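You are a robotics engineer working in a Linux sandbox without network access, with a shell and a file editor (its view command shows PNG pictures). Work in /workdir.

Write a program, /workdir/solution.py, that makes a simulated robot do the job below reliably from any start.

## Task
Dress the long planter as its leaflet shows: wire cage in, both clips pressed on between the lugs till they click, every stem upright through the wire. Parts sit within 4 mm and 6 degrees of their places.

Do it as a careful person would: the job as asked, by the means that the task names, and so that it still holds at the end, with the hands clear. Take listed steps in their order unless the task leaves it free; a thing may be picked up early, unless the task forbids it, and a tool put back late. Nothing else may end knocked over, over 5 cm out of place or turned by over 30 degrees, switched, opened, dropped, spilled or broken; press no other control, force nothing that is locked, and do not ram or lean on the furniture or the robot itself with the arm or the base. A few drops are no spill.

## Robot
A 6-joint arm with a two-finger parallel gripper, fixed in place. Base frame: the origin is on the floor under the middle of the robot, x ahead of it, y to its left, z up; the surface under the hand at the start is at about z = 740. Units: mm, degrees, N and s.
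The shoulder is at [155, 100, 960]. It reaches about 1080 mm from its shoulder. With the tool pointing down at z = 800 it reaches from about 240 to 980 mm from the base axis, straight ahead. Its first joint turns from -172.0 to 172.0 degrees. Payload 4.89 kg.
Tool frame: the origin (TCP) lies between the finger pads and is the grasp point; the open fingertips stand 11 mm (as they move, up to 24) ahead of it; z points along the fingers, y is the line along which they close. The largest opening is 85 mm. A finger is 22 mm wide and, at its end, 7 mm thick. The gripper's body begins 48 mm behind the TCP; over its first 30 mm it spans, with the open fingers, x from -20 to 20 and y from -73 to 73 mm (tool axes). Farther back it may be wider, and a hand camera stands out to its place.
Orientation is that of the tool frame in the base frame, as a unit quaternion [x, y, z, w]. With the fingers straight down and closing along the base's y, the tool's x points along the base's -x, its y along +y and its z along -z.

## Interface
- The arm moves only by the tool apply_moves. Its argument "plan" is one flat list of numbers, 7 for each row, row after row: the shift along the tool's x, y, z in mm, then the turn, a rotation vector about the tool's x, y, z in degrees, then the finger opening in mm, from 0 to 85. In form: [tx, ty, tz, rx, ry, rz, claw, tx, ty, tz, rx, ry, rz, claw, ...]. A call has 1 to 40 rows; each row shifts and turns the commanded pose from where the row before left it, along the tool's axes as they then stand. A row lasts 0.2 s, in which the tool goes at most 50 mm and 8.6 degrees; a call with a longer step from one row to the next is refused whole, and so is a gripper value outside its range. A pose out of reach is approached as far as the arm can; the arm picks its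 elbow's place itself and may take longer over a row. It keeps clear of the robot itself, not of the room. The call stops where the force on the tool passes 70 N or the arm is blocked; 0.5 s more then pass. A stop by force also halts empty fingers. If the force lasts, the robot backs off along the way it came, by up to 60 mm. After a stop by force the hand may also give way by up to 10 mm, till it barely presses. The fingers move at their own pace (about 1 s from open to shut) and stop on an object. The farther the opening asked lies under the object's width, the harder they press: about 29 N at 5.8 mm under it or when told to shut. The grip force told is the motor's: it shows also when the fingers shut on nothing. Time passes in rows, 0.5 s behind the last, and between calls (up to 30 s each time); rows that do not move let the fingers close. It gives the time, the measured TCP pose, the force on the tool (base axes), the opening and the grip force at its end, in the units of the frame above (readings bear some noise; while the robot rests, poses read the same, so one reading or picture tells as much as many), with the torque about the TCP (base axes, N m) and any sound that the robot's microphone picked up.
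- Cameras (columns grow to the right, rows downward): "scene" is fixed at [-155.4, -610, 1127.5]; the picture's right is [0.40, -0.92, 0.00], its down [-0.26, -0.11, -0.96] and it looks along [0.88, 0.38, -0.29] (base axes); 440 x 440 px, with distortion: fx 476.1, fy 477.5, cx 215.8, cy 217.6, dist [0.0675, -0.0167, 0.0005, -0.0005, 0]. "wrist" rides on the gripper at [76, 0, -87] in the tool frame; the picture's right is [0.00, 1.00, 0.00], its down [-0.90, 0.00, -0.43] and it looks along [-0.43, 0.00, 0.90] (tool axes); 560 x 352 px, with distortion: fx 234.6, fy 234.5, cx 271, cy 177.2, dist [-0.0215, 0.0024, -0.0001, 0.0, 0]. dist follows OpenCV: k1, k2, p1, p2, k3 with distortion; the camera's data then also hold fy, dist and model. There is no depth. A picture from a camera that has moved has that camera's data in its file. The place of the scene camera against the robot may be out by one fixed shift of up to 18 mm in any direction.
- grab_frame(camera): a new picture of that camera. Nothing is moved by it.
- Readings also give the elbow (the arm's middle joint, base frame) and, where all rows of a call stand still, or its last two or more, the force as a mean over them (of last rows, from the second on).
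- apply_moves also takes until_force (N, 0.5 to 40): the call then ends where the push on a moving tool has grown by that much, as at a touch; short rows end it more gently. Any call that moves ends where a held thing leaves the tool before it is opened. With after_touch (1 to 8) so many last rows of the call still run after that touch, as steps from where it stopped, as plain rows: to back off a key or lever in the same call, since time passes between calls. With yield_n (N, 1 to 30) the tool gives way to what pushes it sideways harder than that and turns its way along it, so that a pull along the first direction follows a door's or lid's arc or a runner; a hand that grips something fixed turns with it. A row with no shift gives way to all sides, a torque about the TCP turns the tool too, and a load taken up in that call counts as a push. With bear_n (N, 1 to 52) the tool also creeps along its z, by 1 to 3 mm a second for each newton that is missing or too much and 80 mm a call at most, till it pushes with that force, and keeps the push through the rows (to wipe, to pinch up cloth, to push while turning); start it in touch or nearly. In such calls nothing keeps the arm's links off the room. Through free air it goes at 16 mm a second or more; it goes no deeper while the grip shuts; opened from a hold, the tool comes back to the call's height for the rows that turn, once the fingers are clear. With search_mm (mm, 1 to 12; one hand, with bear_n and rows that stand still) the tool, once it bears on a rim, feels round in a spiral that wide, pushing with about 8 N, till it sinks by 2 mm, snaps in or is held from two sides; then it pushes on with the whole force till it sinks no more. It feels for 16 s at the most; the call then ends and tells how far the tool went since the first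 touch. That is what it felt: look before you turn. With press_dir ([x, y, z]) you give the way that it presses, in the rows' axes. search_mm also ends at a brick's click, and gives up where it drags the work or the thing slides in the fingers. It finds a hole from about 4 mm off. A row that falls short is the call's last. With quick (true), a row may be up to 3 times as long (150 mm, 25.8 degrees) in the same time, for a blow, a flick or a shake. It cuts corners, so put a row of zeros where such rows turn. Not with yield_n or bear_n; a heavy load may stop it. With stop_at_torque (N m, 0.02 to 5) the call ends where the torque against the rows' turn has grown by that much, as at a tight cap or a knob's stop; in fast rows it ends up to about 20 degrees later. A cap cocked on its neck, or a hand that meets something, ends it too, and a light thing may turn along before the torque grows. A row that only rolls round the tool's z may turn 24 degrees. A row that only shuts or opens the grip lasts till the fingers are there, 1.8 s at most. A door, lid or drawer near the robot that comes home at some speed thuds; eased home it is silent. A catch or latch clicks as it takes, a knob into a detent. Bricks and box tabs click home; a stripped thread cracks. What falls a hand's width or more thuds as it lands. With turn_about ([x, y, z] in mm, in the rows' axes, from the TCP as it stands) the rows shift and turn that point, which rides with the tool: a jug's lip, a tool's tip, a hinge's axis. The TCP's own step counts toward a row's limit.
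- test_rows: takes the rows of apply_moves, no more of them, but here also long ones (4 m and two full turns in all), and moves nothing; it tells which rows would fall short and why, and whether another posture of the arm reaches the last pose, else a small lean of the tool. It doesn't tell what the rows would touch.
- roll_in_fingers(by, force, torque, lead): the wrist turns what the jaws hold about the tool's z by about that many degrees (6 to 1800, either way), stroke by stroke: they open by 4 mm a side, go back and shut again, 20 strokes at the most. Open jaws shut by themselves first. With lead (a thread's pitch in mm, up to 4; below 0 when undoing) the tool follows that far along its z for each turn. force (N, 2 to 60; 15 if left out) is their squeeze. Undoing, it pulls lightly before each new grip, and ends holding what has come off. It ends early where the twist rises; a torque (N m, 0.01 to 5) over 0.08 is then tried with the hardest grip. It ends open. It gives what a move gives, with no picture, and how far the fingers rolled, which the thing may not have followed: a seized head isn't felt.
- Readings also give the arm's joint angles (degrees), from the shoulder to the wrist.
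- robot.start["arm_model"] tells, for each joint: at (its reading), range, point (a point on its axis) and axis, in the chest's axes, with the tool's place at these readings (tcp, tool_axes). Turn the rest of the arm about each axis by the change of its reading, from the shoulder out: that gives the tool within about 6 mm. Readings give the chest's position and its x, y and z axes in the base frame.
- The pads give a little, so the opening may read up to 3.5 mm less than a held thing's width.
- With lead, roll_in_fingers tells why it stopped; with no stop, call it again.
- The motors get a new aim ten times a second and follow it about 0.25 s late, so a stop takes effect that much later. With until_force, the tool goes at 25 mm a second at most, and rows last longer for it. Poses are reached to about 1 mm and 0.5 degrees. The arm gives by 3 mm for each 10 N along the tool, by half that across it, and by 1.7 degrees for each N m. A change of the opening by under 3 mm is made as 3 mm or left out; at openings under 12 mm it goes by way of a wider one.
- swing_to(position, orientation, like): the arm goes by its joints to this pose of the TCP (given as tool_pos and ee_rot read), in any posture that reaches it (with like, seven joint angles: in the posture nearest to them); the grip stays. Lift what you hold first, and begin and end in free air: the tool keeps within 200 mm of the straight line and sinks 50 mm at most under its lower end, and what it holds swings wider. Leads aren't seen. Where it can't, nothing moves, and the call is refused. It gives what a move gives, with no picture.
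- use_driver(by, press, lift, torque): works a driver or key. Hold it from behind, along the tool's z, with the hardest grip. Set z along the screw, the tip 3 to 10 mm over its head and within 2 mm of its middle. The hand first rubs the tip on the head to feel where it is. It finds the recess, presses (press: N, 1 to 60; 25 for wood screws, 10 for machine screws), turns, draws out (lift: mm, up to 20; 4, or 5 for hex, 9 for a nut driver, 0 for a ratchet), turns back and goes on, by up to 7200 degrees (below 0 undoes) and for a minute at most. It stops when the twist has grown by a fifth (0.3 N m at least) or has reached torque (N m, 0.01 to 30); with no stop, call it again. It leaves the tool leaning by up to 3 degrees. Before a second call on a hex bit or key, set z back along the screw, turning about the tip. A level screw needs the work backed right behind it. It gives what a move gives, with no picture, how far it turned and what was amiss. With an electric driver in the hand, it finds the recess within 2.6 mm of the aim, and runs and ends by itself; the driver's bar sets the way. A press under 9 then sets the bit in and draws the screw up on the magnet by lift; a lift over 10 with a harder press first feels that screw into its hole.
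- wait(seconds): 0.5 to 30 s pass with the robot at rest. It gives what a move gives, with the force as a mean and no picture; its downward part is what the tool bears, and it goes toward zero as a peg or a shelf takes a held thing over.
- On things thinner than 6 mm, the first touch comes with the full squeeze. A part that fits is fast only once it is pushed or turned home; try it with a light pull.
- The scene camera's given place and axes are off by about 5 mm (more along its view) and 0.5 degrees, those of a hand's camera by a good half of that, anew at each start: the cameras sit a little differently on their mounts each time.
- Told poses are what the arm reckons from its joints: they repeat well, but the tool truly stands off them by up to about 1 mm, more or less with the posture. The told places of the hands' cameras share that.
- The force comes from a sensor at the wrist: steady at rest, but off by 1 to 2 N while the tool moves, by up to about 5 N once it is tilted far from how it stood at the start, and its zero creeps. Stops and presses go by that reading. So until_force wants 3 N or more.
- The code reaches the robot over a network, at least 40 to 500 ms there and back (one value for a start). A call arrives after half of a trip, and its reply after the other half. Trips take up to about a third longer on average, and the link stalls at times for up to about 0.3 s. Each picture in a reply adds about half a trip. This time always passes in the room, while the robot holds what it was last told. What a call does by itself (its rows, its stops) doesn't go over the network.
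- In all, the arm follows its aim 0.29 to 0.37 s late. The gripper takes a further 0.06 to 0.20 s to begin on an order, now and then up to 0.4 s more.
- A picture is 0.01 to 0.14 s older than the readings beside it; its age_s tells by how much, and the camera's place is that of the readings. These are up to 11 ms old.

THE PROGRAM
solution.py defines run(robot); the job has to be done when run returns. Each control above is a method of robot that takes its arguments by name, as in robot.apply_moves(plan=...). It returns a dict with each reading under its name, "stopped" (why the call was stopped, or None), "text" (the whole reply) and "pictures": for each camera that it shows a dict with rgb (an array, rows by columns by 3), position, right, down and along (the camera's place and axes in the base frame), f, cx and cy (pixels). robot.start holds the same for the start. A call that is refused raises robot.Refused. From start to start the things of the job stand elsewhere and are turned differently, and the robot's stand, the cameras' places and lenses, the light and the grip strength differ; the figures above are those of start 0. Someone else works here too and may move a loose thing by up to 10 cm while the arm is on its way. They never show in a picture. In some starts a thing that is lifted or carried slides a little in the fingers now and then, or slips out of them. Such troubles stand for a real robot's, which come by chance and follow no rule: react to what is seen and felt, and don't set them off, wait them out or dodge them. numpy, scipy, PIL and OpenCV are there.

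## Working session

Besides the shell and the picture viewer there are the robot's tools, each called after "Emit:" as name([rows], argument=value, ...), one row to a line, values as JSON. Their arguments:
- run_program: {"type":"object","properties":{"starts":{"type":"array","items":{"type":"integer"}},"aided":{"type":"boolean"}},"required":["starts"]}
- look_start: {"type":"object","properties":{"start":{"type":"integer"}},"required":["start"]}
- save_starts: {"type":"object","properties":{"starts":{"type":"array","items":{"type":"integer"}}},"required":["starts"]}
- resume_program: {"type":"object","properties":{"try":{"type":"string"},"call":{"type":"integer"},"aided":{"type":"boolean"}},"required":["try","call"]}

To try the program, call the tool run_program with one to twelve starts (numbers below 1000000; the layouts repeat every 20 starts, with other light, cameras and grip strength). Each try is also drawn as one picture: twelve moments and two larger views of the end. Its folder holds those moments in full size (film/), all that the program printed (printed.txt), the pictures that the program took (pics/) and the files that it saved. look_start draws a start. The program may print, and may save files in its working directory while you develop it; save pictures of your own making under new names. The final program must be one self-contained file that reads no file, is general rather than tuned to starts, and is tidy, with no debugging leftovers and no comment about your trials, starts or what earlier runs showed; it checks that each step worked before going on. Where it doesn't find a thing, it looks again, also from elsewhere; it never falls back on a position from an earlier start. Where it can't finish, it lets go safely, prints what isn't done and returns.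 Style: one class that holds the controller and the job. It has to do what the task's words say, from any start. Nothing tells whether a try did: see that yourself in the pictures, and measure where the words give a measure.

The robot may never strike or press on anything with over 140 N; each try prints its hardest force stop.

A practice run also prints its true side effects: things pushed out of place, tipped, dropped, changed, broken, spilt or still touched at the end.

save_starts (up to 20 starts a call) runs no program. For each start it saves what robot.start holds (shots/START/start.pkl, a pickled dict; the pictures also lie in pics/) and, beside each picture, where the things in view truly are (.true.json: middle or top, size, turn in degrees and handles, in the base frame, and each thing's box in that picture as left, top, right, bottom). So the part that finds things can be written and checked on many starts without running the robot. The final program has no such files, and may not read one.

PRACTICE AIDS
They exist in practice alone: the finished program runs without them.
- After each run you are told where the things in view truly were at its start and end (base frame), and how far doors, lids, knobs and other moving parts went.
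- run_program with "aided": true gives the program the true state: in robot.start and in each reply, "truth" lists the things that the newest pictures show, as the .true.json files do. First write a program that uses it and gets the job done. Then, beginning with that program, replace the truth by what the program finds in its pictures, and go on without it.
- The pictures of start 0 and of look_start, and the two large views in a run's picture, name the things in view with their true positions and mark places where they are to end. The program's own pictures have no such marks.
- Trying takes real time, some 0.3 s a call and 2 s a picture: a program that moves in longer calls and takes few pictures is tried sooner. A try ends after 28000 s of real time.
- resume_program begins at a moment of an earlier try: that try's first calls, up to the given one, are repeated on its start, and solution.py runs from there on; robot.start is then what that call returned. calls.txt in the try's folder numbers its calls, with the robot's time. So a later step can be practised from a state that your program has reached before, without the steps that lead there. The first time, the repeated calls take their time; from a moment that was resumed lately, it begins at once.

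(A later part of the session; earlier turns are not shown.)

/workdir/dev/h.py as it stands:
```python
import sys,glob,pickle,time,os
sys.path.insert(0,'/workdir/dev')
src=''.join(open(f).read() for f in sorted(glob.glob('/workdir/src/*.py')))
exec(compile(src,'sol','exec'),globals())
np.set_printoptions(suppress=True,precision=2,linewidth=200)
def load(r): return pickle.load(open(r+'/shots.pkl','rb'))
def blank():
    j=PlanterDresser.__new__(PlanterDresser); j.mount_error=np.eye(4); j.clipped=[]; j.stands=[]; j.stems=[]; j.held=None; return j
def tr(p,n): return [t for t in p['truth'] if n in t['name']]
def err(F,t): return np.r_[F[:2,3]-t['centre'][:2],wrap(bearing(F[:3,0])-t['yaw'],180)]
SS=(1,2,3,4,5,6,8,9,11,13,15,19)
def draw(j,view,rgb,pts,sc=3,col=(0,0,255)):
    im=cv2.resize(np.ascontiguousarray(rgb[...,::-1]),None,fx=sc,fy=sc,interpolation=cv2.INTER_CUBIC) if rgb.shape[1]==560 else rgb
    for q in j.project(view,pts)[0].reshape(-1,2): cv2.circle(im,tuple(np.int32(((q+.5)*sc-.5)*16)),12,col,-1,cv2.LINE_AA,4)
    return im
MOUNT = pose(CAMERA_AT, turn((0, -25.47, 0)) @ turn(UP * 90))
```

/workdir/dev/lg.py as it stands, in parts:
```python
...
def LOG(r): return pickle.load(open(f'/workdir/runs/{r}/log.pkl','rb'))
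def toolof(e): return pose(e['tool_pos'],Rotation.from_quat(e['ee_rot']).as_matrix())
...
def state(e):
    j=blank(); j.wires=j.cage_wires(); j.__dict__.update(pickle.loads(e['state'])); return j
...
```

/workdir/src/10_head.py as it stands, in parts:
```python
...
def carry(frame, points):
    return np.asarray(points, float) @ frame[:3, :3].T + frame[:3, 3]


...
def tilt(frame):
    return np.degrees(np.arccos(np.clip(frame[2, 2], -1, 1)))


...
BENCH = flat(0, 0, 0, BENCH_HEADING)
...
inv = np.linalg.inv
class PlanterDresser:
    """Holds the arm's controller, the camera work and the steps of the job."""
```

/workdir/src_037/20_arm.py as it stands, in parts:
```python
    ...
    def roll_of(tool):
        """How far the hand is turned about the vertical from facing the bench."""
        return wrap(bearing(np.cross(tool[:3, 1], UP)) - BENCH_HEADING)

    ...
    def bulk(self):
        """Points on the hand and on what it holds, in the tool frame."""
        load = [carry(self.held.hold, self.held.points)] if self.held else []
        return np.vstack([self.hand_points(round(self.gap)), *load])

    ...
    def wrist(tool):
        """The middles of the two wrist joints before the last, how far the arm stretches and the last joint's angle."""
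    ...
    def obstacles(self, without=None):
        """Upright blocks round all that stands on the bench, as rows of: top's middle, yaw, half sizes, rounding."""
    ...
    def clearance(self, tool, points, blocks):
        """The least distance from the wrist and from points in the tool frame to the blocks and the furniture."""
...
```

```bash
cd /workdir; cat dev/t62.py; sed -n 1,60p dev/lg.py; head -c 2500 runs/039_start7/out.txt
```

```text
exec(open('/workdir/dev/lg.py').read())
NM={'dahlia':'dahlia','orange':'orange','sprig':'sprig','white':'white','red':'red rose'}
for r in sys.argv[1:]:
    L=LOG(r)
    for i,e in enumerate(L):
        if e['call']!='wait': continue
        st=pickle.loads(L[i-1]['state']); h=st['held']; T=toolof(e); B=inv(BENCH)@T
        kind=getattr(st.get('astray'),'kind','?')
        S=B@h.hold; foot=S[:3,3]
        o='%s %d %s foot%s ax%s r%d'%(r[9:],e['n'],kind,np.round(foot).astype(int),np.round(S[:3,2]*10).astype(int),PlanterDresser.roll_of(T))
        seen=[]
        for k in range(i-1,min(i+16,len(L))):
            for t in L[k]['truth'] or []:
                if NM.get(kind,'') in t['name'] and t['tilt']>12 and 'clip' not in t['name']:
                    c=carry(inv(BENCH),t['centre'])
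                    seen.append((k-i,c.round().astype(int),t['tilt']))
        print(o,'->',*(['%d %s t%d'%s for s in (seen[:2]+seen[-1:])]),sep=' ')
exec(open('/workdir/dev/h.py').read())
import json
from PIL import Image
@functools.cache
def LOG(r): return pickle.load(open(f'/workdir/runs/{r}/log.pkl','rb'))
def toolof(e): return pose(e['tool_pos'],Rotation.from_quat(e['ee_rot']).as_matrix())
@functools.cache
def PICS(r):
    fs=sorted(glob.glob(f'/workdir/runs/{r}/pics/*_wrist.png'),key=lambda f:int(f.split('/')[-1].split('_')[0])); ns=[e['n'] for e in LOG(r) if e['call']=='grab_frame']
    return dict(zip(ns,fs[len(fs)-len(ns):]))
def pic(r,n):
    f=PICS(r)[n]
    d=json.load(open(f[:-3]+'json')); d['rgb']=np.array(Image.open(f).convert('RGB')); return d
def state(e):
    j=blank(); j.wires=j.cage_wires(); j.__dict__.update(pickle.loads(e['state'])); return j
def sheet(ims,cols,path='/workdir/v/a.png'):
    ims=list(ims); ims+= [np.zeros_like(ims[0])]*(-len(ims)%cols)
    cv2.imwrite(path,np.vstack([np.hstack(ims[i:i+cols]) for i in range(0,len(ims),cols)]))
def label(im,t):
    im=np.ascontiguousarray(im); cv2.putText(im,t,(4,14),0,.5,(0,255,255),1,cv2.LINE_AA); return im
def show(items,sc=1,cols=3,crop=None):
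    o=[]
    for r,n in items:
        im=pic(r,n)['rgb'][...,::-1]
        if crop: im=im[crop[1]:crop[3],crop[0]:crop[2]]
        o.append(label(cv2.resize(im,None,fx=sc,fy=sc,interpolation=cv2.INTER_CUBIC),f'{r} {n}'))
    sheet(o,cols)
def dump(r,a=0,b=9999,what=None):
    for e in LOG(r):
        if a<=e['n']<=b:
            o='%3d %-38s'%(e['n'],e['where'].replace('attempt<','').replace('move<','')[:38])
            if e['tool_pos']:
                T=toolof(e); o+=' uvz %6.1f %6.1f %6.1f r%4.0f s%3.0f F%s g%.1f %s %s'%(*carry(inv(BENCH),T[:3,3]),PlanterDresser.roll_of(T),180-tilt(T),np.round(e['force']).astype(int),e['finger_gap'],(e['stopped'] or '')[:60],''.join(e['heard']))
            if what and e['truth']:
                o+=' '+' '.join('%s y%d t%d'%(np.round(carry(inv(BENCH),t['centre'])).astype(int),t['yaw'],t['tilt']) for t in e['truth'] if what in t['name'])
            print(o)
if __name__=='__main__' and len(sys.argv)>1 and sys.argv[0].endswith('lg.py'):
    a=sys.argv
    if a[1]=='d': dump(a[2],int(a[3]),int(a[4]),a[5] if len(a)>5 else None)
    if a[1]=='s': show([(x.split(':')[0],int(n)) for x in a[2].split() for n in x.split(':')[1].split(',')],float(a[3]),int(a[4]),eval(a[5]) if len(a)>5 else None)
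find planter 0.72 4.1
find cage 0.40 2.0
planter 0.56 0.7
cage hold [0.2 0.3 0.2 0.1 0.2 0. ] 0.63
cage z 0.8
find planter 0.75 0.3
cage [-0.3  0.   5.5]
stems srdowwrrorwws
find planter 0.76 0.2
find clip 0.66 0.4
[0.57 0.4 0.62] (0,0) 1.3 pressed 1 0.1 [1.5 0.3 1.2]
find planter 0.76 0.3
find clip 0.66 5.3
[0.53 0.2 0.54] (0,0) 12.9 (0,1.2) 12.8 (0,-1.2) 11.1 (1.2,0) 12.7 (-1.2,0) 12.6 (1.2,1.2) 12.9 (1.2,-1.2) 7.4 pressed 1 0.0 [-5.7 -0.4  2. ]
find planter 0.81 0.4
d (45, 130) room 21 
DROP dahlia ferry at 8/22 [616. 378. 910.] the dahlia stem at 0, 0: the arm was stopped: forced drop held
line 0.16 [814. 352. 812.] t9 line 0.08 [838. 360. 807.] t45 line 0.07 [845. 366. 867.] t37 line 0.07 [750. 331. 861.] t25 line 0.06 [645. 268. 848.] t33 line 0.05 [784. 389. 890.] t46 stray 0.46 0.37 [834. 364. 916.] [-19. -11. -98.]
d (130, 35) room 11 the dahlia stem at 0, 0: the fallen stem has to be laid down first
stray 0.00 0.00 [522. 271. 746.] [ -3. -99.   9.]
line 0.14 [725. 309. 827.] t29 line 0.12 [723. 282. 833.] t49 line 0.11 [626. 175. 823.] t21 line 0.10 [740. 297. 792.] t37 line 0.08 [715. 235. 848.] t33 line 0.08 [752. 305. 767.] t37 line 0.07 [698. 178. 839.] t41 line 0.07 [746. 232. 780.] t25 line 0.06 [628. 293. 828.] t90 line 0.06 [657. 166. 805.] t18 line 0.06 [665. 217. 846.] t5 line 0.06 [709. 115. 836.] t45 stray 0.08 0.00 [662. 285. 913.] [ 56.  26. -79.]
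stray 0.07 0.00 [689. 233. 876.] [ 41.  70. -59.]
stray 0.06 0.00 [638. 205. 733.] [-10. -34.  93.]
line 0.07 [742. 280. 785.] t25 line 0.05 [645. 268. 848.] t33 stray 0.09 0.00 [766. 270. 769.] [-60.   4.  80.]
stray 0.07 0.00 [695. 261. 784.] [-55.   3.  83.]
line 0.09 [623. 160. 851.] t13 line 0.08 [729. 173. 817.] t29 line 0.06 [648. 125. 846.] t21 line 0.06 [613. 129. 842.] t13 stray 0.03 0.00 [630. 151. 811.] [-11.  16.  98.]
stray 0.03 0.00 [733. 179. 810.] [-54. -31.  78.]
stray 0.09 0.00 [670. 123. 782.] [-47.   1.  88.]
GIVE UP
o (45, 126) room 21 
DROP orange ferry at 9/17 [664. 352. 894.] the orange stem at -45, 0: the arm was stopped: forced drop held
stray 0.06 0.00 [672. 358. 916.] [  -6.    3. -100.]
line 0.20 [718. 494. 798.] t78 line 0.14 [722. 474. 771.] t41 line 0.09 [742. 514. 776.] t41 line 0.07 [699. 425. 763.] t33 line 0.07 [740. 281. 788.] t25 line 0.06 [652. 377. 888.] t18 line 0.06 [747. 315. 775.] t41 line 0.06 [709. 510. 851.] t25 stray 0.30 0.82 [734. 532. 807.] [-41. -90. -15.]
o (90, 25) room 9 the orange stem at -45, 0: the fallen stem has to be laid down f
```

```bash
cd /workdir; cat src/10_head.py
```

```text
"""Dresses the long planter: wire cage in, two rim clips on, thirteen stems through the wire.

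Lengths are in mm and angles in degrees. A pose is a 4 x 4 matrix in the base frame. The frames of
the planter, the cage and the clips have x along the part; a stem's frame has its origin at the
foot and z along the shaft.
"""
import functools
import itertools
from types import SimpleNamespace

import cv2
import numpy as np
from scipy import ndimage, optimize
from scipy.spatial.transform import Rotation

UP = np.array([0.0, 0.0, 1.0])

# The fixed furniture, in the bench frame, whose x points away from the robot.
BENCH_HEADING = -45.0
BENCH_X, BENCH_Y, BENCH_Z = (420.0, 850.0), (-92.0, 530.0), 740.0
EASEL_LIP, EASEL_Y, EASEL_SLOPE = (847.0, 861.0), (0.0, 435.0), 59.0
SIDE_TABLE_CORNER = (622.0, -107.0, 900.0)
SAFE_Z, CARRY_LIFT, CARRY_ROOM = 965.0, 22.0, 14.0

# The arm and the hand.
CAMERA_AT = (76.0, 0.0, -87.5)
SHOULDER, ARM_STRETCH, ROLL_RANGE = (60.0, 0.0, 960.0), (186.0, 808.0), 166.0
WRIST_BEHIND, WRIST_LINK, WRIST_ASIDE = 242.0, 100.0, 134.0
BODY_RADIUS, BODY_TOP, BODY_ROOM = 250.0, 800.0, 76.0

# The parts.
PLANTER_HALF, PLANTER_RIM, PLANTER_FLOOR, PLANTER_CORNER = (132.7, 58.3), 85.7, 5.5, 16.0
PLANTER_WALL, LUGS_X, LUGS_Y = 3.3, (95.3, 115.2), 62.5
CAGE_HALF, CAGE_DECKS, CAGE_POSTS = (121.7, 49.1), (10.0, 73.0), (45.0, 121.7)
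CAGE_PITCH, CAGE_ROW, CELL_PLAY = 15.0, 13.0, 5.2
HANDLE_X, HANDLE_TOP = 22.5, 98.7
CLIP_HALF, CLIP_BAR, CLIP_BLOCK = (65.5, 7.0), 16.0, 33.0
BLOCK_PROFILE = [((14, 17), (14, 33)), ((14, 33), (-14, 33)), ((-14, 33), (-14, 17))]
BAR_PROFILE = [((-45, 7.3), (45, 7.3)), ((65.5, 1), (65.5, 15)), ((65, 15), (17, 15)), ((-17, 15), (-65, 15)),
               ((-65.5, 15), (-65.5, 1))]
CLIP_X, CLIP_SEAT = 105.2, 74.5
CAGE_GRIP, CAGE_WIDTH, CLIP_WIDTH = 102.0, 47.6, 28.0

# Ways to hold a clip: the tool's pitch against it, the height at which it aims and how far the fingertips pass that.
CLIP_GRASP, LYING_CLIP_GRASP = (20, 24.5, 3.0), (90, 30.0, 4.0)
RIGHTING_GRASPS = ((45, 24.5, -2.8), (-45, 24.5, -2.8), (60, 28.0, 0.3), (-60, 28.0, 0.3))

# A stem's head is given by its radius at some heights over the foot.
HEADS = {
    "dahlia": ((170, 8), (171, 22), (176, 25.5), (186, 23), (195, 16), (200, 5)),
    "orange": ((156, 4), (159, 12), (164, 20.5), (167, 20), (176, 10)),
    "sprig": ((140, 5), (143, 14), (150, 18), (175, 16), (190, 10), (200, 3)),
    "white": ((128, 5), (131, 14), (137, 20.5), (143, 18), (147, 10)),
    "red": ((110, 4), (114, 11), (123, 20.5), (131, 18), (136, 10)),
}
STEM_RADIUS, STEM_WIDTH, STAND_FLOOR, STAND_TOP, STAND_MARGIN = 2.5, 5, 5.0, 46.0, 19.0

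# Ways to hold a stem by its shaft: the tool's slant against the shaft, and the grip's height over the foot.
GRASPS = {
    "dahlia": ((45, 130), (55, 138), (35, 120), (65, 144)),
    "orange": ((45, 126), (55, 130), (35, 114), (65, 138)),
    "sprig": ((45, 124), (35, 119), (55, 128)),
    "white": ((45, 103), (55, 110), (65, 114)),
    "red": ((55, 98.5), (48, 97.5), (65, 100)),
}
# Further ways, that serve only to move a fallen stem to where the hand has more room.
RESCUE_GRASPS = ((80, 95), (95, 95), (60, 70), (90, 70), (130, 70), (60, 45), (90, 45), (130, 35), (90, 25))
FOOT_BLUR, MOST_SLIDE, GAUGE_LEAN = 0.8, 30.0, 18.0
GRIP_ACROSS, GRIP_DEPTH, PARTED, BACK_OFF = -6.0, 5.0, 15, 50.0
RETREAT = ((0, 0), (0.3, 0), (0.6, 0), (1, 0), (1, 30), (1, 60))

# A stem cannot balance on its foot, so it is set down leaning a little towards a corner of its cell.
REST_FOOT, REST_LEAN = 1.2, 1.5
MOST_OFF, MOST_TILT = 4.0, 6.0

# How long the robot goes on trying, in seconds, and how often it searches for lost stems.
PATIENCE, MOST_SEARCHES = 5000, 10

# The leaflet's stems in its order: the kind and the cells. The planter's y points away from the robot.
LEAFLET = [
    ("dahlia", [(0.0, 0.0)]),
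    ("orange", [(45.0, 0.0), (-45.0, 0.0)]),
    ("sprig", [(90.0, 0.0), (-90.0, 0.0)]),
    ("white", [(22.5, 39.0), (22.5, -39.0), (-22.5, 39.0), (-22.5, -39.0)]),
    ("red", [(67.5, 39.0), (-67.5, 39.0), (67.5, -39.0), (-67.5, -39.0)]),
]

# Layers of a picture that bring out one kind of thing, from the logarithms of red, green and blue.
LAYERS = {
    "grey": lambda r, g, b: (r + g + b) / 3,
    "warm": lambda r, g, b: 1.5 * r - 0.8 * b,
    "red": lambda r, g, b: r,
    "wire": lambda r, g, b: g - r,
    "yellow": lambda r, g, b: g - b,
    "shaft": lambda r, g, b: np.maximum(g - 0.6 * r - 0.4 * b - 1.2 * np.maximum(b - r, 0), 0),
}

# How a part's outline stands out from afar, given a layer's values inside, on and outside it; the
# least ratings of that, and of the part's match from close by.
OUTLINES = {
    "cage": SimpleNamespace(
        layer="wire", half=CAGE_HALF, top=CAGE_DECKS[1] + 1, rough=0.4, sure=0.16,
        contrast=lambda inner, on, outer: np.tanh((on - outer) / 0.1)),
    "planter": SimpleNamespace(
        layer="grey", half=PLANTER_HALF, top=PLANTER_RIM + 1, rough=0.5, sure=0.5,
        contrast=lambda inner, on, outer: np.tanh((on - inner) / 0.3) + np.tanh((on - outer) / 0.3)),
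    "clip": SimpleNamespace(
        layer="warm", half=CLIP_HALF, top=CLIP_BAR, rough=0.35, sure=0.42,
        contrast=lambda inner, on, outer: np.tanh((outer - inner) / 0.6)),
}


def unit(v):
    return v / np.linalg.norm(v, axis=-1, keepdims=True)


def turn(rotvec):
    return Rotation.from_rotvec(np.asarray(rotvec, float), degrees=True).as_matrix()


def pose(at=(0, 0, 0), axes=np.eye(3)):
    out = np.eye(4)
    out[:3, :3], out[:3, 3] = axes, at
    return out


def flat(x, y, z, yaw=0.0):
    return pose((x, y, z), turn(UP * yaw))


def nudge(step):
    """The pose for a shift and a rotation vector, given as six numbers."""
    return pose(step[:3], turn(step[3:]))


def carry(frame, points):
    return np.asarray(points, float) @ frame[:3, :3].T + frame[:3, 3]


def heading(angle):
    return np.array([np.cos(np.radians(angle)), np.sin(np.radians(angle)), 0.0])


def leaning(towards, angle):
    return UP * np.cos(np.radians(angle)) + heading(towards) * np.sin(np.radians(angle))


def bearing(v):
    return np.degrees(np.arctan2(v[1], v[0]))


def wrap(angle, period=360.0):
    return (angle + period / 2) % period - period / 2


def along_lines(lines, spacing):
    """Points and tangents spread over line segments."""
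    points, tangents = [], []
    for a, b in np.asarray(lines, float):
        count = max(1, round(np.linalg.norm(b - a) / spacing))
        points += [a + (b - a) * (i + 0.5) / count for i in range(count)]
        tangents += [unit(b - a)] * count
    return np.array(points), np.array(tangents)


def rectangle(half, z, corner=0.0):
    """The sides of a level rectangle, counterclockwise, without its corners."""
    (a, b), c = half, corner
    return [((-a + c, -b, z), (a - c, -b, z)), ((a, -b + c, z), (a, b - c, z)),
            ((a - c, b, z), (-a + c, b, z)), ((-a, b - c, z), (-a, -b + c, z))]


def rotation_vector(axes):
    return Rotation.from_matrix(axes).as_rotvec(degrees=True)


def tilt(frame):
    return np.degrees(np.arccos(np.clip(frame[2, 2], -1, 1)))


def standing(foot, axis, facing):
    """A stem's pose from its foot and its axis. Were it set upright, its x would have the bearing `facing`."""
    return pose(foot, turn(unit(UP + unit(axis)) * 180) @ turn(UP * (facing + 180)))


def pointing_down(at, yaw, pitch=0.0):
    """The tool with its camera behind it as it faces `yaw`, the fingers swung forward by `pitch`."""
    return pose(at, turn(UP * yaw) @ turn((0, 180 - pitch, 0)))


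def facing_away(frame):
    """Of a part's two like poses, the one whose y points away from the robot."""
    return frame if frame[:3, 1] @ heading(BENCH_HEADING) > 0 else frame @ flat(0, 0, 0, 180)


def distance(a, b):
    return np.linalg.norm((a - b)[:3, 3])


def nearest_cell(point):
    """The middle of the mesh's cell round a point, in the cage's frame."""
    rows = np.floor(point[1] / CAGE_ROW) + np.array([0, 1])
    columns = np.round(point[0] / CAGE_PITCH - rows % 2 / 2) + rows % 2 / 2
    cells = zip(columns * CAGE_PITCH, rows * CAGE_ROW)
    return min(cells, key=lambda cell: np.linalg.norm(point[:2] - cell))


def widest(kind):
    """The height and the radius of a head where it is widest."""
    return max(HEADS[kind], key=lambda ring: ring[1])


def part_points(name):
    """Points round the top and the bottom of a part."""
    return along_lines([line for z in (0, OUTLINES[name].top) for line in rectangle(OUTLINES[name].half, z)], 7)[0]


def stem_points(kind):
    """Points on a stem, and on below its foot as far as it may slide in the fingers."""
    shaft = np.arange(-MOST_SLIDE, HEADS[kind][0][0], 10)[:, None] * UP
    head = [UP * height + radius * heading(a) for height, radius in HEADS[kind] for a in range(0, 360, 60)]
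    return np.vstack([shaft, head])


def shifted(frame, by):
    return pose(by) @ frame


def outside(a, b):
    """The signed distance from a right-angled corner, given those from its two faces."""
    return np.hypot(np.maximum(a, 0), np.maximum(b, 0)) + np.minimum(np.maximum(a, b), 0)


AROUND = unit(np.array([way for way in itertools.product((-1, 0, 1), repeat=3) if any(way)]))
BENCH = flat(0, 0, 0, BENCH_HEADING)
LAID_DOWN = pose((-70, 5, STEM_RADIUS), turn((0, 83, 0)) @ turn(UP * 180))
ON_ITS_SIDE = pose((0, -11, CLIP_HALF[1]), turn((-90, 0, 0)))
inv = np.linalg.inv


class PlanterDresser:
    """Holds the arm's controller, the camera work and the steps of the job."""
```

```bash
cd /workdir; python3 dev/lg.py d 039_start7 118 165 dahlia | cut -c1-190
```

```text
118 take_stem<fetch<plant<persist<dress    uvz  551.2  483.4  974.8 r  -7 s 43 F[ 0 -1  2] g5.2   [568 483 935] y-139 t3
119 apply_moves<ferry<set_stem<plant<persi uvz  600.8  375.4 1050.0 r  -4 s 44 F[-1 -1  2] g12.8  heard: thud, thud [820 392 831] y-70 t149
120 apply_moves<ferry<set_stem<plant<persi uvz  600.6  375.6 1050.0 r  -4 s 44 F[-1 -1  2] g12.8   [820 356 836] y-72 t167
121 grip<let_go<put_down<persist<dress     uvz  600.6  375.5 1050.0 r  -3 s 44 F[ 0 -1  2] g15.9   [820 356 836] y-72 t167
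122 let_go<put_down<persist<dress          uvz  566.2  375.8 1085.7 r  -3 s 44 F[ 0 -1  1] g15.9   [820 356 836] y-72 t167
123 let_go<put_down<persist<dress          uvz  566.0  376.0 1140.3 r  -3 s 44 F[ 0 -1  1] g15.9   [820 356 836] y-72 t167
124 travel<look<sweep_bench<find_stray<rec uvz  591.1  495.2 1070.5 r -80 s 11 F[0 0 0] g15.9   [820 356 836] y-72 t167
125 snap<look<sweep_bench<find_stray<recov [820 356 836] y-72 t167
126 travel<look<sweep_bench<find_stray<rec uvz  629.5  407.6 1079.9 r -25 s  9 F[-1  1  0] g15.9   [820 356 836] y-72 t167
127 snap<look<sweep_bench<find_stray<recov [820 356 836] y-72 t167
128 travel<look<sweep_bench<find_stray<rec uvz  534.9  386.4 1071.8 r  25 s 11 F[ 0 -1  0] g15.9   [820 356 836] y-72 t167
129 snap<look<sweep_bench<find_stray<recov [820 356 836] y-72 t167
130 travel<look<sweep_bench<find_stray<rec uvz  596.0  367.8 1076.5 r  80 s  6 F[-1 -1  0] g15.9   [820 356 836] y-72 t167
131 snap<look<sweep_bench<find_stray<recov [820 356 836] y-72 t167
132 travel<measure_stray<find_stray<recove uvz  806.2  392.7  989.7 r -80 s 16 F[0 0 1] g15.9   [820 356 836] y-72 t167
133 snap<measure_stray<find_stray<recover< [820 356 836] y-72 t167
134 travel<measure_stray<find_stray<recove uvz  753.4  351.3  990.5 r  -0 s 21 F[ 0 -1  1] g15.9   [820 356 836] y-72 t167
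135 snap<measure_stray<find_stray<recover< [820 356 836] y-72 t167
136 travel<measure_stray<find_stray<recove uvz  806.2  309.9  989.6 r  80 s 16 F[-1  0  0] g15.9   [820 356 836] y-72 t167
137 snap<measure_stray<find_stray<recover< [820 356 836] y-72 t167
138 travel<take_stem<fetch<plant<persist<d uvz  816.3  311.8 1008.9 r-112 s 41 F[-1 -1 -1] g15.9   [820 356 836] y-72 t167
139 feel<take_stem<fetch<plant<persist<dre uvz  820.5  327.4  928.7 r-112 s 41 F[-2 -2  0] g15.9   [820 356 836] y-72 t167
140 feel<take_stem<fetch<plant<persist<dre uvz  826.8  353.2  899.7 r-113 s 40 F[-2 -1 -1] g15.9   [820 356 836] y-72 t167
141 grip<take_stem<fetch<plant<persist<dre uvz  827.0  353.1  899.8 r-113 s 40 F[-3 -2 -1] g5.2   [819 356 836] y-73 t167
142 take_stem<fetch<plant<persist<dress    uvz  826.7  353.1  989.6 r-113 s 40 F[-2 -2 -1] g5.2   [819 356 926] y-73 t167
143 ferry<put_down<persist<dress           uvz  519.8  277.7  868.7 r -89 s 45 F[ 0  0 12] g5.2   [521 213 863] y-44 t85
144 feel<<genexpr><put_down<persist<dress  uvz  520.1  278.7  867.4 r -89 s 44 F[1 1 2] g5.2 stopped in row 3: the force on the tool changed by as much a  [521 214 862] y-43 t86
145 grip<let_go<put_down<persist<dress     uvz  520.1  278.5  867.6 r -89 s 44 F[0 0 2] g20.0  heard: thud [347 148 297] y37 t59
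146 let_go<put_down<persist<dress          uvz  518.7  313.0  903.4 r -89 s 44 F[1 0 2] g20.0  heard: thud, thud [ 157 -165   52] y123 t79
147 let_go<put_down<persist<dress          uvz  518.7  313.1  958.7 r -89 s 44 F[0 0 2] g20.0   [ 157 -165   52] y123 t79
148 travel<measure_stray<find_stray<recove uvz  506.7  299.7  989.9 r -80 s 16 F[0 0 1] g20.0   [ 157 -165   52] y123 t79
149 snap<measure_stray<find_stray<recover< [ 157 -165   52] y123 t79
150 travel<measure_stray<find_stray<recove uvz  593.4  223.0  990.0 r  -0 s 19 F[-1  0  0] g20.0   [ 157 -165   52] y123 t79
151 snap<measure_stray<find_stray<recover< [ 157 -165   52] y123 t79
152 travel<measure_stray<find_stray<recove uvz  416.1  224.2  990.2 r  -0 s 21 F[ 0 -1  0] g20.0   [ 157 -165   52] y123 t79
153 snap<measure_stray<find_stray<recover< [ 157 -165   52] y123 t79
154 travel<measure_stray<find_stray<recove uvz  506.3  147.6  989.8 r  80 s 16 F[-1 -1 -1] g20.0   [ 157 -165   52] y123 t79
155 snap<measure_stray<find_stray<recover< [ 157 -165   52] y123 t79
156 travel<look<sweep_bench<find_stray<rec uvz  591.1  296.3 1070.9 r -80 s 11 F[0 0 1] g20.0   [ 157 -165   52] y123 t79
157 snap<look<sweep_bench<find_stray<recov [ 157 -165   52] y123 t79
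158 travel<look<sweep_bench<find_stray<rec uvz  629.4  208.1 1079.8 r -25 s  9 F[0 0 0] g20.0   [ 157 -165   52] y123 t79
159 snap<look<sweep_bench<find_stray<recov [ 157 -165   52] y123 t79
160 travel<look<sweep_bench<find_stray<rec uvz  534.2  186.0 1071.4 r  25 s 11 F[ 0 -1  0] g20.0   [ 157 -165   52] y123 t79
161 snap<look<sweep_bench<find_stray<recov [ 157 -165   52] y123 t79
162 travel<look<sweep_bench<find_stray<rec uvz  596.1  167.6 1077.0 r  80 s  6 F[ 0 -1 -1] g20.0   [ 157 -165   52] y123 t79
163 snap<look<sweep_bench<find_stray<recov [ 157 -165   52] y123 t79
164 travel<measure_stray<find_stray<recove uvz  719.1  341.9  989.3 r -80 s 16 F[0 0 1] g20.0   [ 157 -165   52] y123 t79
165 snap<measure_stray<find_stray<recover< [ 157 -165   52] y123 t79
```

```bash
cd /workdir; python3 dev/lg.py d 039_start15 286 400 sprig | grep -v "snap<\|travel<" | cut -c1-230 | sed 's/<plant<persist<dress//; s/stopped in row/row/; s/the force on the tool changed by as much a/TOUCH/' | head -70
```

```text
286 grip<take_stem<fetch<plant<persist<dre uvz  683.1  491.2  879.3 r -25 s 42 F[ 0 -2 -1] g5.1   [699 484 845] y-129 t3 [717 -37 845] y-130 t3
287 take_stem<fetch    uvz  687.4  489.0  969.1 r -25 s 42 F[ 0 -2 -2] g5.1   [704 482 935] y-129 t3 [717 -37 845] y-130 t3
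288 apply_moves<ferry<set_stem<plant<persi uvz  646.6  132.0 1028.6 r  29 s 45 F[ 0 -2 -1] g12.8  heard: thud [681  97 832] y111 t87 [717 -37 845] y-130 t3
289 apply_moves<ferry<set_stem<plant<persi uvz  646.6  132.0 1028.6 r  29 s 45 F[ 0 -2 -1] g12.8   [681  97 832] y111 t87 [717 -37 845] y-130 t3
290 grip<let_go<put_down<persist<dress     uvz  646.6  132.0 1028.6 r  29 s 45 F[ 0 -1 -1] g16.0   [681  97 832] y111 t87 [717 -37 845] y-130 t3
291 let_go<put_down<persist<dress          uvz  616.2  115.0 1063.3 r  29 s 45 F[ 0 -1 -1] g16.0   [681  97 832] y111 t87 [717 -37 845] y-130 t3
292 let_go<put_down<persist<dress          uvz  616.5  114.8 1118.3 r  29 s 45 F[ 0 -2 -1] g16.0   [681  97 832] y111 t87 [717 -37 845] y-130 t3
318 feel<take_stem<fetch<plant<persist<dre uvz  690.3   87.6  878.6 r  63 s 32 F[0 0 2] g16.0   [681  97 832] y111 t87 [717 -37 845] y-130 t3
319 feel<take_stem<fetch<plant<persist<dre uvz  675.5   77.0  849.1 r  63 s 32 F[0 0 2] g16.0   [681  97 832] y111 t87 [717 -37 845] y-130 t3
320 grip<take_stem<fetch<plant<persist<dre uvz  675.2   77.6  848.7 r  63 s 32 F[0 0 2] g5.1   [681  97 832] y111 t87 [717 -37 845] y-130 t3
321 take_stem<fetch    uvz  674.7   77.6  939.4 r  63 s 32 F[0 0 1] g5.1   [680  98 923] y111 t87 [717 -37 845] y-130 t3
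322 ferry<put_down<persist<dress           uvz  510.2  228.4  880.4 r -93 s 23 F[ 0 -1  0] g5.1   [508 207 865] y-41 t83 [717 -37 845] y-130 t3
323 feel<<genexpr><put_down<persist<dress  uvz  510.1  228.4  790.0 r -93 s 23 F[0 0 0] g5.1 row 19: the force on the tool changed by as much   [508 206 775] y-41 t83 [717 -37 845] y-130 t3
324 grip<let_go<put_down<persist<dress     uvz  510.2  228.3  790.4 r -93 s 23 F[-1  1  0] g20.0   [495 215 751] y-31 t86 [717 -37 845] y-130 t3
325 let_go<put_down<persist<dress          uvz  509.1  208.5  836.4 r -93 s 23 F[ 0 -1  0] g20.0   [495 215 751] y-31 t86 [717 -37 845] y-130 t3
326 let_go<put_down<persist<dress          uvz  508.9  208.1  892.0 r -93 s 23 F[ 0 -1  0] g20.0   [495 215 751] y-31 t86 [717 -37 845] y-130 t3
352 feel<take_stem<fetch<plant<persist<dre uvz  501.5  160.4  784.8 r-120 s 71 F[ 0  0 -1] g14.7   [495 215 751] y-31 t86 [717 -37 845] y-130 t3
353 feel<take_stem<fetch<plant<persist<dre uvz  516.1  191.8  772.6 r-120 s 71 F[-1  0 -1] g14.7   [495 215 751] y-31 t86 [717 -37 845] y-130 t3
354 grip<take_stem<fetch<plant<persist<dre uvz  516.1  192.0  772.6 r-120 s 71 F[-1  0 -1] g4.8   [495 215 751] y-31 t86 [717 -37 845] y-130 t3
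355 take_stem<fetch    uvz  515.4  191.1  862.5 r-120 s 71 F[ 0  1 -1] g4.8   [484 214 751] y-25 t86 [717 -37 845] y-130 t3
356 ferry<gauge_stem<set_stem<plant<persis uvz  536.0  243.8  908.8 r -75 s 37 F[-1 -2  0] g4.8   [484 214 751] y-25 t86 [717 -37 845] y-130 t3
357 feel<<genexpr><gauge_stem<set_stem<pla uvz  535.6  244.8  906.9 r -75 s 37 F[ 0 -2  1] g4.8 row 5: TOUCH  [484 214 751] y-25 t86 [717 -37 845] y-130 t3
358 gauge_stem<set_stem<plant<persist<dres uvz  535.5  244.6  916.7 r -75 s 37 F[ 0 -1  0] g4.8   [484 214 751] y-25 t86 [717 -37 845] y-130 t3
360 ferry<set_stem     uvz  646.8  132.4 1020.3 r  25 s 55 F[ 0 -1 -2] g4.8   [484 214 751] y-25 t86 [717 -37 845] y-130 t3
362 feel<lower_stem<set_stem<plant<persist uvz  646.5  132.7 1014.6 r  25 s 55 F[ 1 -1  0] g4.8 row 5: TOUCH  [484 214 751] y-25 t86 [717 -37 845] y-130 t3
363 ferry<gauge_stem<set_stem<plant<persis uvz  536.8  227.5  944.1 r  45 s 37 F[ 0 -1  0] g4.8   [484 214 751] y-25 t86 [717 -37 845] y-130 t3
364 feel<<genexpr><gauge_stem<set_stem<pla uvz  528.9  219.8  910.9 r  44 s 37 F[ 0 -1  0] g4.8   [484 214 751] y-24 t86 [717 -37 845] y-130 t3
365 feel<<genexpr><gauge_stem<set_stem<pla uvz  529.1  219.8  910.6 r  44 s 37 F[ 0 -1  1] g4.8 row 4: TOUCH  [484 214 751] y-24 t86 [717 -37 845] y-130 t3
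366 gauge_stem<set_stem<plant<persist<dres uvz  529.2  219.9  920.5 r  44 s 37 F[ 0 -1 -1] g4.8   [484 214 751] y-24 t86 [717 -37 845] y-130 t3
368 ferry<set_stem     uvz  645.4  133.6 1024.3 r  25 s 55 F[-1 -2 -1] g4.8   [484 214 751] y-24 t86 [717 -37 845] y-130 t3
370 feel<lower_stem<set_stem<plant<persist uvz  646.1  134.4 1014.4 r  25 s 55 F[ 1 -2  0] g4.8 row 7: TOUCH  [484 214 751] y-24 t86 [717 -37 845] y-130 t3
371 ferry<gauge_stem<set_stem<plant<persis uvz  537.5  227.3  947.1 r  45 s 37 F[ 0 -1  0] g4.8   [484 214 751] y-24 t86 [717 -37 845] y-130 t3
372 feel<<genexpr><gauge_stem<set_stem<pla uvz  529.8  219.3  913.1 r  45 s 37 F[ 0  0 -1] g4.8   [484 214 751] y-24 t86 [717 -37 845] y-130 t3
373 feel<<genexpr><gauge_stem<set_stem<pla uvz  528.8  218.8  910.5 r  45 s 37 F[ 0 -1  0] g4.8 row 9: TOUCH  [483 213 751] y-24 t86 [717 -37 845] y-130 t3
374 gauge_stem<set_stem<plant<persist<dres uvz  529.0  217.9  920.1 r  45 s 37 F[ 0 -1 -1] g4.8   [483 213 751] y-24 t86 [717 -37 845] y-130 t3
376 ferry<set_stem     uvz  646.9  133.6 1023.7 r  25 s 55 F[ 0 -1 -1] g4.8   [483 213 751] y-24 t86 [717 -37 845] y-130 t3
378 feel<lower_stem<set_stem<plant<persist uvz  646.2  134.6 1014.2 r  25 s 55 F[ 1 -1  0] g4.8 row 6: TOUCH  [483 213 751] y-24 t86 [717 -37 845] y-130 t3
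379 ferry<gauge_stem<set_stem<plant<persis uvz  538.2  227.7  946.5 r  45 s 37 F[-1 -1 -1] g4.8   [483 213 751] y-24 t86 [717 -37 845] y-130 t3
380 feel<<genexpr><gauge_stem<set_stem<pla uvz  530.2  219.6  912.9 r  45 s 37 F[0 0 0] g4.8   [483 213 751] y-24 t86 [717 -37 845] y-130 t3
381 feel<<genexpr><gauge_stem<set_stem<pla uvz  529.4  218.6  909.8 r  45 s 37 F[0 0 1] g4.8 row 10: the force on the tool changed by as much   [483 213 751] y-24 t86 [717 -37 845] y-130 t3
382 gauge_stem<set_stem<plant<persist<dres uvz  529.3  218.7  920.0 r  45 s 37 F[ 0  0 -1] g4.8   [483 213 751] y-24 t86 [717 -37 845] y-130 t3
384 ferry<set_stem     uvz  645.9  133.8 1023.4 r  25 s 55 F[ 0 -1 -2] g4.8   [483 213 751] y-24 t86 [717 -37 845] y-130 t3
386 feel<lower_stem<set_stem<plant<persist uvz  646.1  133.9 1014.4 r  25 s 55 F[ 0 -1  0] g4.8 row 6: TOUCH  [483 213 751] y-24 t86 [717 -37 845] y-130 t3
387 ferry<put_down<persist<dress           uvz  504.7  131.0  891.5 r -93 s 28 F[0 0 0] g4.8   [483 213 751] y-24 t86 [717 -37 845] y-130 t3
388 feel<<genexpr><put_down<persist<dress  uvz  504.6  129.4  797.0 r -93 s 28 F[-1  0  2] g4.8   [483 213 751] y-24 t86 [717 -37 845] y-130 t3
389 feel<<genexpr><put_down<persist<dress  uvz  504.0  129.4  785.0 r -93 s 28 F[0 0 2] g4.8 row 11: the force on the tool changed by as much   [478 211 759] y-27 t94 [717 -37 845] y-130 t3
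390 grip<let_go<put_down<persist<dress     uvz  504.0  129.4  785.0 r -93 s 28 F[0 0 0] g20.0   [479 210 760] y-25 t95 [717 -37 845] y-130 t3
391 let_go<put_down<persist<dress          uvz  503.5  106.8  829.0 r -93 s 28 F[-1  0  0] g20.0   [477 212 751] y-18 t86 [717 -37 845] y-130 t3
392 let_go<put_down<persist<dress          uvz  503.6  106.8  883.6 r -93 s 28 F[ 0  1 -1] g20.0   [477 212 751] y-18 t86 [717 -37 845] y-130 t3
```

```bash
cd /workdir; cat > dev/t70.py <<'E'
exec(open('/workdir/dev/lg.py').read())
import glob
for d in sorted(glob.glob('/workdir/runs/03[79]_*')):
    r=d.split('/')[-1]
    try: L=LOG(r)
    except Exception as e: continue
    for i,e in enumerate(L):
        if e['tool_pos'] and 'ferry' in e['where'] and np.linalg.norm(e['force'])>5.5 and not e['stopped']:
            T=toolof(e)
            print(r,e['n'],e['where'].replace('attempt<','').replace('move<','')[:30],carry(inv(BENCH),T[:3,3]).round(),'r%d s%d'%(PlanterDresser.roll_of(T),180-tilt(T)),np.round(e['force']), 'next', np.round(L[i+1]['force']) if L[i+1]['tool_pos'] else '')
E
python3 dev/t70.py
```

```text
039_start7 143 ferry<put_down<persist<dress [520. 278. 869.] r-89 s44 [-0.  0. 12.] next [1. 1. 2.]
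039_start7 442 ferry<put_down<persist<dress [519. 278. 868.] r-88 s44 [-1.  0. 14.] next [1. 2. 3.]
039_start8 439 ferry<put_down<persist<dress [521. 284. 871.] r-88 s43 [-1. -2. 13.] next [-0. -1.  1.]
```

```bash
cd /workdir; cat > dev/t71.py <<'E'
exec(open('/workdir/dev/lg.py').read())
for r,n in (('039_start7',143),('039_start7',442),('039_start8',439)):
    L=LOG(r); i=[k for k,e in enumerate(L) if e['n']==n][0]
    print(L[i].keys())
    for e in L[i-1:i+3]:
        print(e['n'],e.get('text','')[:700] if e.get('text') else '', e.get('joints'))
    j=state(L[i]); T=toolof(L[i]); j.tool=T; j.gap=5
    print(j.clearance(T,j.bulk(),j.obstacles()), j.wrist(T), [carry(inv(BENCH),p).round() for p in j.wrist(T)[0]])
    break
E
python3 dev/t71.py; sed -n 140,147p runs/039_start7/calls.txt | cut -c1-300
```

```text
dict_keys(['stopped', 'time_s', 'tool_pos', 'ee_rot', 'force', 'wrist_torque', 'finger_gap', 'truth', 'n', 'call', 'where', 'heard', 'opts', 'real', 'state'])
142  None
143  None
144  None
145  None
-3.8711796589359437 (array([[ 555.29, -149.7 , 1081.36],
       [ 594.05,  -21.43, 1081.36]]), np.float64(531.4550704025199), np.float64(-126.11186402400365)) [array([ 498.,  287., 1081.]), array([ 435.,  405., 1081.])]
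140 426.6 s apply_moves
141 428.3 s apply_moves
142 430.7 s apply_moves
143 437.1 s apply_moves
144 438.5 s apply_moves
145 439.8 s apply_moves
146 441.6 s apply_moves
147 442.9 s apply_moves
```

```bash
cd /workdir; cat src/70_fit.py
```

```text
    # ------------------------------------------------------------------ the cage and the clips

    def sightings(self, name):
        """Likely places of a part on the bench, from one overview after another."""
        part = OUTLINES[name]
        for overview in self.overviews():
            for score, frame in self.search_outline(overview, part):
                if score > part.rough and (name != "clip" or not self.over_planter(frame[:3, 3])):
                    yield facing_away(frame)

    def find(self, name, match, expected=None):
        """Looks for a part where it is expected, then all over the bench. Gives its pose and a view from close by."""
        for frame in itertools.chain([] if expected is None else [expected], self.sightings(name)):
            view = self.look(carry(frame, UP * OUTLINES[name].top), BENCH_HEADING, 0)
            fitted, score = self.fit_flat(match, [view], frame, 8, 3)
            print("find", name, "%.2f %.1f" % (score, distance(fitted, frame)))  # debug
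            if score > OUTLINES[name].sure:
                return fitted, view
        raise RuntimeError(f"the {name} is not to be found")

    def learn_camera(self):
        """Calibrates the camera on the cage."""
        for cage in self.sightings("cage"):
            views = [self.look(carry(cage, UP * CAGE_DECKS[1]), BENCH_HEADING + roll, slant, 250)
                     for roll, slant in ((0, 0), (0, -20), (-90, 10), (0, 40), (90, 10))]
            cage = self.calibrate(views, cage)
            if min(self.cage_match([view], cage, 0.7) for view in views) > OUTLINES["cage"].sure:
                self.spare = cage
                return
            self.mount_error = np.eye(4)
        raise RuntimeError("the cage is not to be found")

    def locate_planter(self):
        """Finds the planter anew, and with it all that is in it."""
        before = self.planter
        self.planter, view = self.find("planter", self.planter_match, before)
        if self.cage is not None:
            moved = self.planter @ inv(before)
            self.cage = self.fit_flat(self.cage_match, [view], moved @ self.cage, 4, 1.5)[0]
            for stem in self.stems:
                stem.pose = moved @ stem.pose if stem.cell else stem.pose

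    def cage_in_place(self, views):
        """Whether the pictures show the cage where it was in the planter. Refines its pose."""
        cage, score = self.fit_flat(self.cage_match, views, self.cage)
        there = score > 0.12 and distance(cage, self.cage) < 3 and self.planter_match(views, self.planter, 1.2) > 0.25
        print("[%.2f %.1f %.2f]" % (score, distance(cage, self.cage), self.planter_match(views, self.planter, 1.2)), end=" ")  # debug
        if there:
            shift = inv(self.cage) @ cage
            self.cage = self.cage @ flat(*shift[:3, 3] * 0.6, bearing(shift[:3, 0]) * 0.6)
        return there

    def pick_up(self, name, frame, tool, width, match=None):
        """Takes a part with the tool at this pose. With `match`, a last look has to show it still there."""
        self.opening = width + 18
        self.travel(shifted(tool, UP * 80))
        if match and match([self.snap()], frame, 1.2) < OUTLINES[name].sure:
            raise RuntimeError(f"the {name} has moved")
        if self.feel([tool], 20, 6):
            raise RuntimeError(f"something is in the way of the {name}")
        hold = inv(self.tool) @ frame
        hold[1, 3] = 0.0
        self.grip(0)
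        if abs(self.gap - width) > 4:
            raise RuntimeError(f"the fingers missed the {name}")
        self.held = SimpleNamespace(hold=hold, points=part_points(name), home=frame)

    def bring(self, frame):
        """The tool's pose that brings the held thing to this one."""
        return frame @ inv(self.held.hold)

    def height_over(self, frame):
        return (inv(frame) @ self.tool @ self.held.hold)[2, 3]

    def let_go(self):
        self.grip(min(self.gap + 15, 85))
        self.move(self.lifted(self.tool @ pose(-UP * BACK_OFF), 0), pace=15)
        self.move(self.lifted(self.tool, 55))

    def gauge_cage(self, view):
        """Finds how the cage hangs in the fingers."""
        grip = pose(UP * HANDLE_TOP)
        start = self.tool @ self.held.hold @ grip

        def match(step, blur):
            return self.cage_match([view], start @ nudge(step) @ inv(grip), blur)

        def refined(step):
            for blur in (1.5, 0.7):
                step = step + self.climb(lambda s: 100 * match(step + s, blur), (1, 1, 1, 0.5, 0.5, 0.5))
            return step

        trials = itertools.product([0], (-4, 0, 4), range(0, -10, -2), range(-10, 11, 2), (-4, 0, 4), [0])
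        starts = np.array([np.zeros(6), *sorted(trials, key=lambda trial: match(trial, 1.5))[-6:]])
        step = max(map(refined, starts), key=lambda step: match(step, 0.7))
        print("cage hold", step, "%.2f" % match(step, 0.7))  # debug
        if match(step, 0.7) < 0.35 or np.abs(step[3:]).max() > 10:
            raise RuntimeError("the cage hangs askew")
        self.held.hold = inv(self.tool) @ start @ nudge(step) @ inv(grip)

    def set_cage(self):
        """Sets the cage in the middle of the planter. Its place on the bench serves as a free spot from then on."""
        self.locate_planter()
        seat, tried = self.planter @ pose(UP * PLANTER_FLOOR), self.dropped is not None or self.cage is not None
        cage = self.find("cage", self.cage_match, seat if tried else None)[0]
        self.spare = self.spare if tried else cage
        self.pick_up("cage", cage, cage @ pointing_down(UP * CAGE_GRIP, 90), CAGE_WIDTH, self.cage_match)
        self.ferry(shifted(self.tool, UP * CARRY_LIFT), self.bring(shifted(seat, UP * (PLANTER_RIM + 22))))
        for _ in range(2):
            view = self.snap()
            planter, score = self.fit_flat(self.planter_match, [view], self.planter)
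            print("planter %.2f %.1f" % (score, distance(planter, self.planter)))  # debug
            if score < 0.35 or distance(planter, self.planter) > 2.5:
                raise RuntimeError("the planter has moved")
            self.gauge_cage(view)
            self.move(self.bring(shifted(seat, UP * (PLANTER_RIM + 4))), pace=15)
            if not self.feel([self.bring(shifted(seat, UP * 5))], 4, 4):
                self.feel([self.bring(shifted(seat, -UP * 3))], 1, 4)
            print("cage z %.1f" % self.height_over(seat))  # debug
            if self.height_over(seat) < 3.5:
                break
            self.move(self.bring(shifted(seat, UP * (PLANTER_RIM + 22))), pace=15)
        else:
            raise RuntimeError("the cage does not go in")
        self.let_go()
        self.cage, self.dropped = seat, None
        self.locate_planter()
        if self.cage_match([self.snap()], self.cage, 0.7) < 0.12:
            raise RuntimeError("the cage does not sit in the planter")
        print("cage", (inv(self.planter) @ self.cage)[:3, 3])  # debug

    def clip_tool(self, clip, grasp):
        """The tool's pose for holding a clip by its block, lengthwise."""
        pitch, height, depth = grasp
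        return clip @ pointing_down(UP * height, 90, pitch) @ pose(-UP * (self.fingertip(CLIP_WIDTH) - depth))

    def clip_worth(self, clip, grasp):
        """How well the hand can get at a clip this way: by its room, and by how little the wrist has to turn."""
        tool = shifted(self.clip_tool(clip, grasp), UP * 7)
        room = self.clearance(tool, self.hand_points(round(CLIP_WIDTH) + 18), self.obstacles())
        return min(room, 10) - abs(self.roll_of(tool)) / 100 - 99 * (not self.in_reach(tool))

    def clip_spot(self, yaw):
        """The free spot, far enough from the bench's edge for a clip that is turned any way."""
        depth = carry(inv(BENCH), self.spare[:3, 3])[0] - BENCH_X[0]
        return shifted(self.spare, BENCH[:3, 0] * (CLIP_HALF[0] + 20 - depth)) @ flat(0, 0, 0, yaw)

    def right_clip(self, fallen):
        """Stands a fallen clip up on the free spot. If the hand has no room for that, it only lays it there."""
        options = []
        for flip in (0, 180):
            clip, lying = fallen @ flat(0, 0, 0, flip), ON_ITS_SIDE @ flat(0, 0, 0, flip)
            ways = [(LYING_CLIP_GRASP, self.clip_spot(yaw) @ lying, 4) for yaw in (180, 120, 240)]
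            ways += [(grasp, self.clip_spot(yaw), 0) for grasp in RIGHTING_GRASPS for yaw in range(0, 360, 90)]
            for grasp, home, cost in ways:
                worths = self.clip_worth(clip, grasp), self.clip_worth(home, grasp)
                options.append((min(*worths, 9) + 0.1 * sum(worths) - cost, clip, grasp, home))
        worth, clip, grasp, home = max(options, key=lambda option: option[0])
        print("right clip", grasp, "%.1f" % worth, [int(self.roll_of(self.clip_tool(c, grasp))) for c in (clip, home)])  # debug
        if worth < -6:
            raise RuntimeError("there is no room for the hand at the fallen clip")
        self.pick_up("clip", clip, self.clip_tool(clip, grasp), CLIP_WIDTH)
        self.held.home = home
        self.put_down()

    def retrieve_clip(self, lost):
        """Feels for a clip where it dropped on the planter, and takes it across its bar to the free spot."""
        clip = flat(*lost[:2, 3], BENCH_Z + CLIP_SEAT, bearing(lost[:3, 0]))
        height = PLANTER_RIM + 1 - CLIP_SEAT + self.fingertip(2 * CLIP_HALF[1])
        tools = [clip @ pointing_down(UP * height, yaw) for yaw in (0, 180)]
        tool = min(tools, key=lambda tool: abs(self.roll_of(tool)))
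        rooms = {gap: self.clearance(tool, self.hand_points(gap), self.obstacles()) for gap in (55, 65, 75, 85)}
        self.opening = max(rooms, key=lambda gap: min(rooms[gap], 0) + gap / 10)
        self.travel(shifted(tool, UP * 80))
        self.feel([tool], 10, 5)
        self.grip(0)
        self.held = SimpleNamespace(hold=inv(tool) @ clip, points=part_points("clip"), home=None)
        self.held.home = min(map(self.clip_spot, (0, 180)),
                             key=lambda spot: abs(self.roll_of(self.bring(spot)) - self.roll_of(tool)))
        print("retrieve", self.gap, {g: int(r) for g, r in rooms.items()})  # debug
        self.put_down()

    def take_clip(self):
        """Takes a clip from the side that leaves the hand more room. One that has fallen over is stood up first."""
        def ends(frame):
            return frame, frame @ flat(0, 0, 0, 180)

        def match(views, frame, blur):
            lying = max(self.fallen_clip_match(views, end, blur) for end in ends(frame))
            return max(self.clip_match(views, frame, blur), 1.3 * lying)

        for _ in range(3):
            frame, view = self.find("clip", match)
            fits = [self.fit_flat(self.fallen_clip_match, [view], end, 8) for end in ends(frame)]
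            fallen = max(fits, key=lambda fit: fit[1])[0]
            # With its shadow a fallen clip looks as wide as one that stands, but its block sticks out.
            if self.fallen_clip_match([view], fallen, 0.7, BLOCK_PROFILE) < 0.22:
                clip = max(ends(frame), key=lambda end: self.clip_worth(end, CLIP_GRASP))
                return self.pick_up("clip", clip, self.clip_tool(clip, CLIP_GRASP), CLIP_WIDTH, self.clip_match)
            self.right_clip(fallen @ ON_ITS_SIDE)
        raise RuntimeError("the clip does not stay upright")

    def feel_clip_in(self, seat):
        """Carries the held clip round the stems to its seat, and feels for the gap between the lugs."""
        to_free_spot = BENCH[:3, 1] * (BENCH[:3, 1] @ (self.spare - self.tool)[:3, 3])
        lifted = shifted(self.tool, UP * CARRY_LIFT)
        self.ferry(lifted, shifted(lifted, to_free_spot), self.bring(shifted(seat, UP * 24)))
        if not self.cage_in_place([self.snap()]):
            raise RuntimeError("the planter has moved")
        for x, y in sorted(itertools.product((0, 1.2, -1.2, 2.4, -2.4), repeat=2), key=np.linalg.norm)[:21]:
            if self.feel([self.bring(seat @ pose((x, y, 16)))], 10, 6):
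                break
            self.feel([self.bring(seat @ pose((x, y, -3)))], 1, 4)
            print("(%g,%g) %.1f" % (x, y, self.height_over(seat)), end=" ")  # debug
            if self.height_over(seat) < 7.5:
                return
        raise RuntimeError("the clip does not go in between the lugs")

    def set_clip(self, side):
        """Sets a clip between its lugs and presses it home."""
        if self.dropped is not None and self.over_planter(self.dropped[:3, 3]):
            self.retrieve_clip(self.dropped)
        self.dropped = None
        self.locate_planter()
        self.take_clip()
        seat, clicks = self.planter @ flat(side * CLIP_X, 0, CLIP_SEAT, -90 * side), self.clicks
        self.feel_clip_in(seat)
        for force in (28, 40):
            if self.clicks == clicks:
                self.attempt([shifted(self.tool, -UP * (self.height_over(seat) + 22))], 1, until_force=force)
                print("pressed", self.clicks - clicks, "%.1f" % self.height_over(seat), np.array(self.reply["force"]))  # debug
        # A clip that resists a light pull is home, though its click was not heard.
        pressed = self.tool
        if self.clicks == clicks:
            if not self.feel([shifted(pressed, UP * 20)], 1, 3):
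                raise RuntimeError("the clip does not click")
            self.move(pressed, pace=2)
        self.let_go()
        self.clipped.append(side)
```

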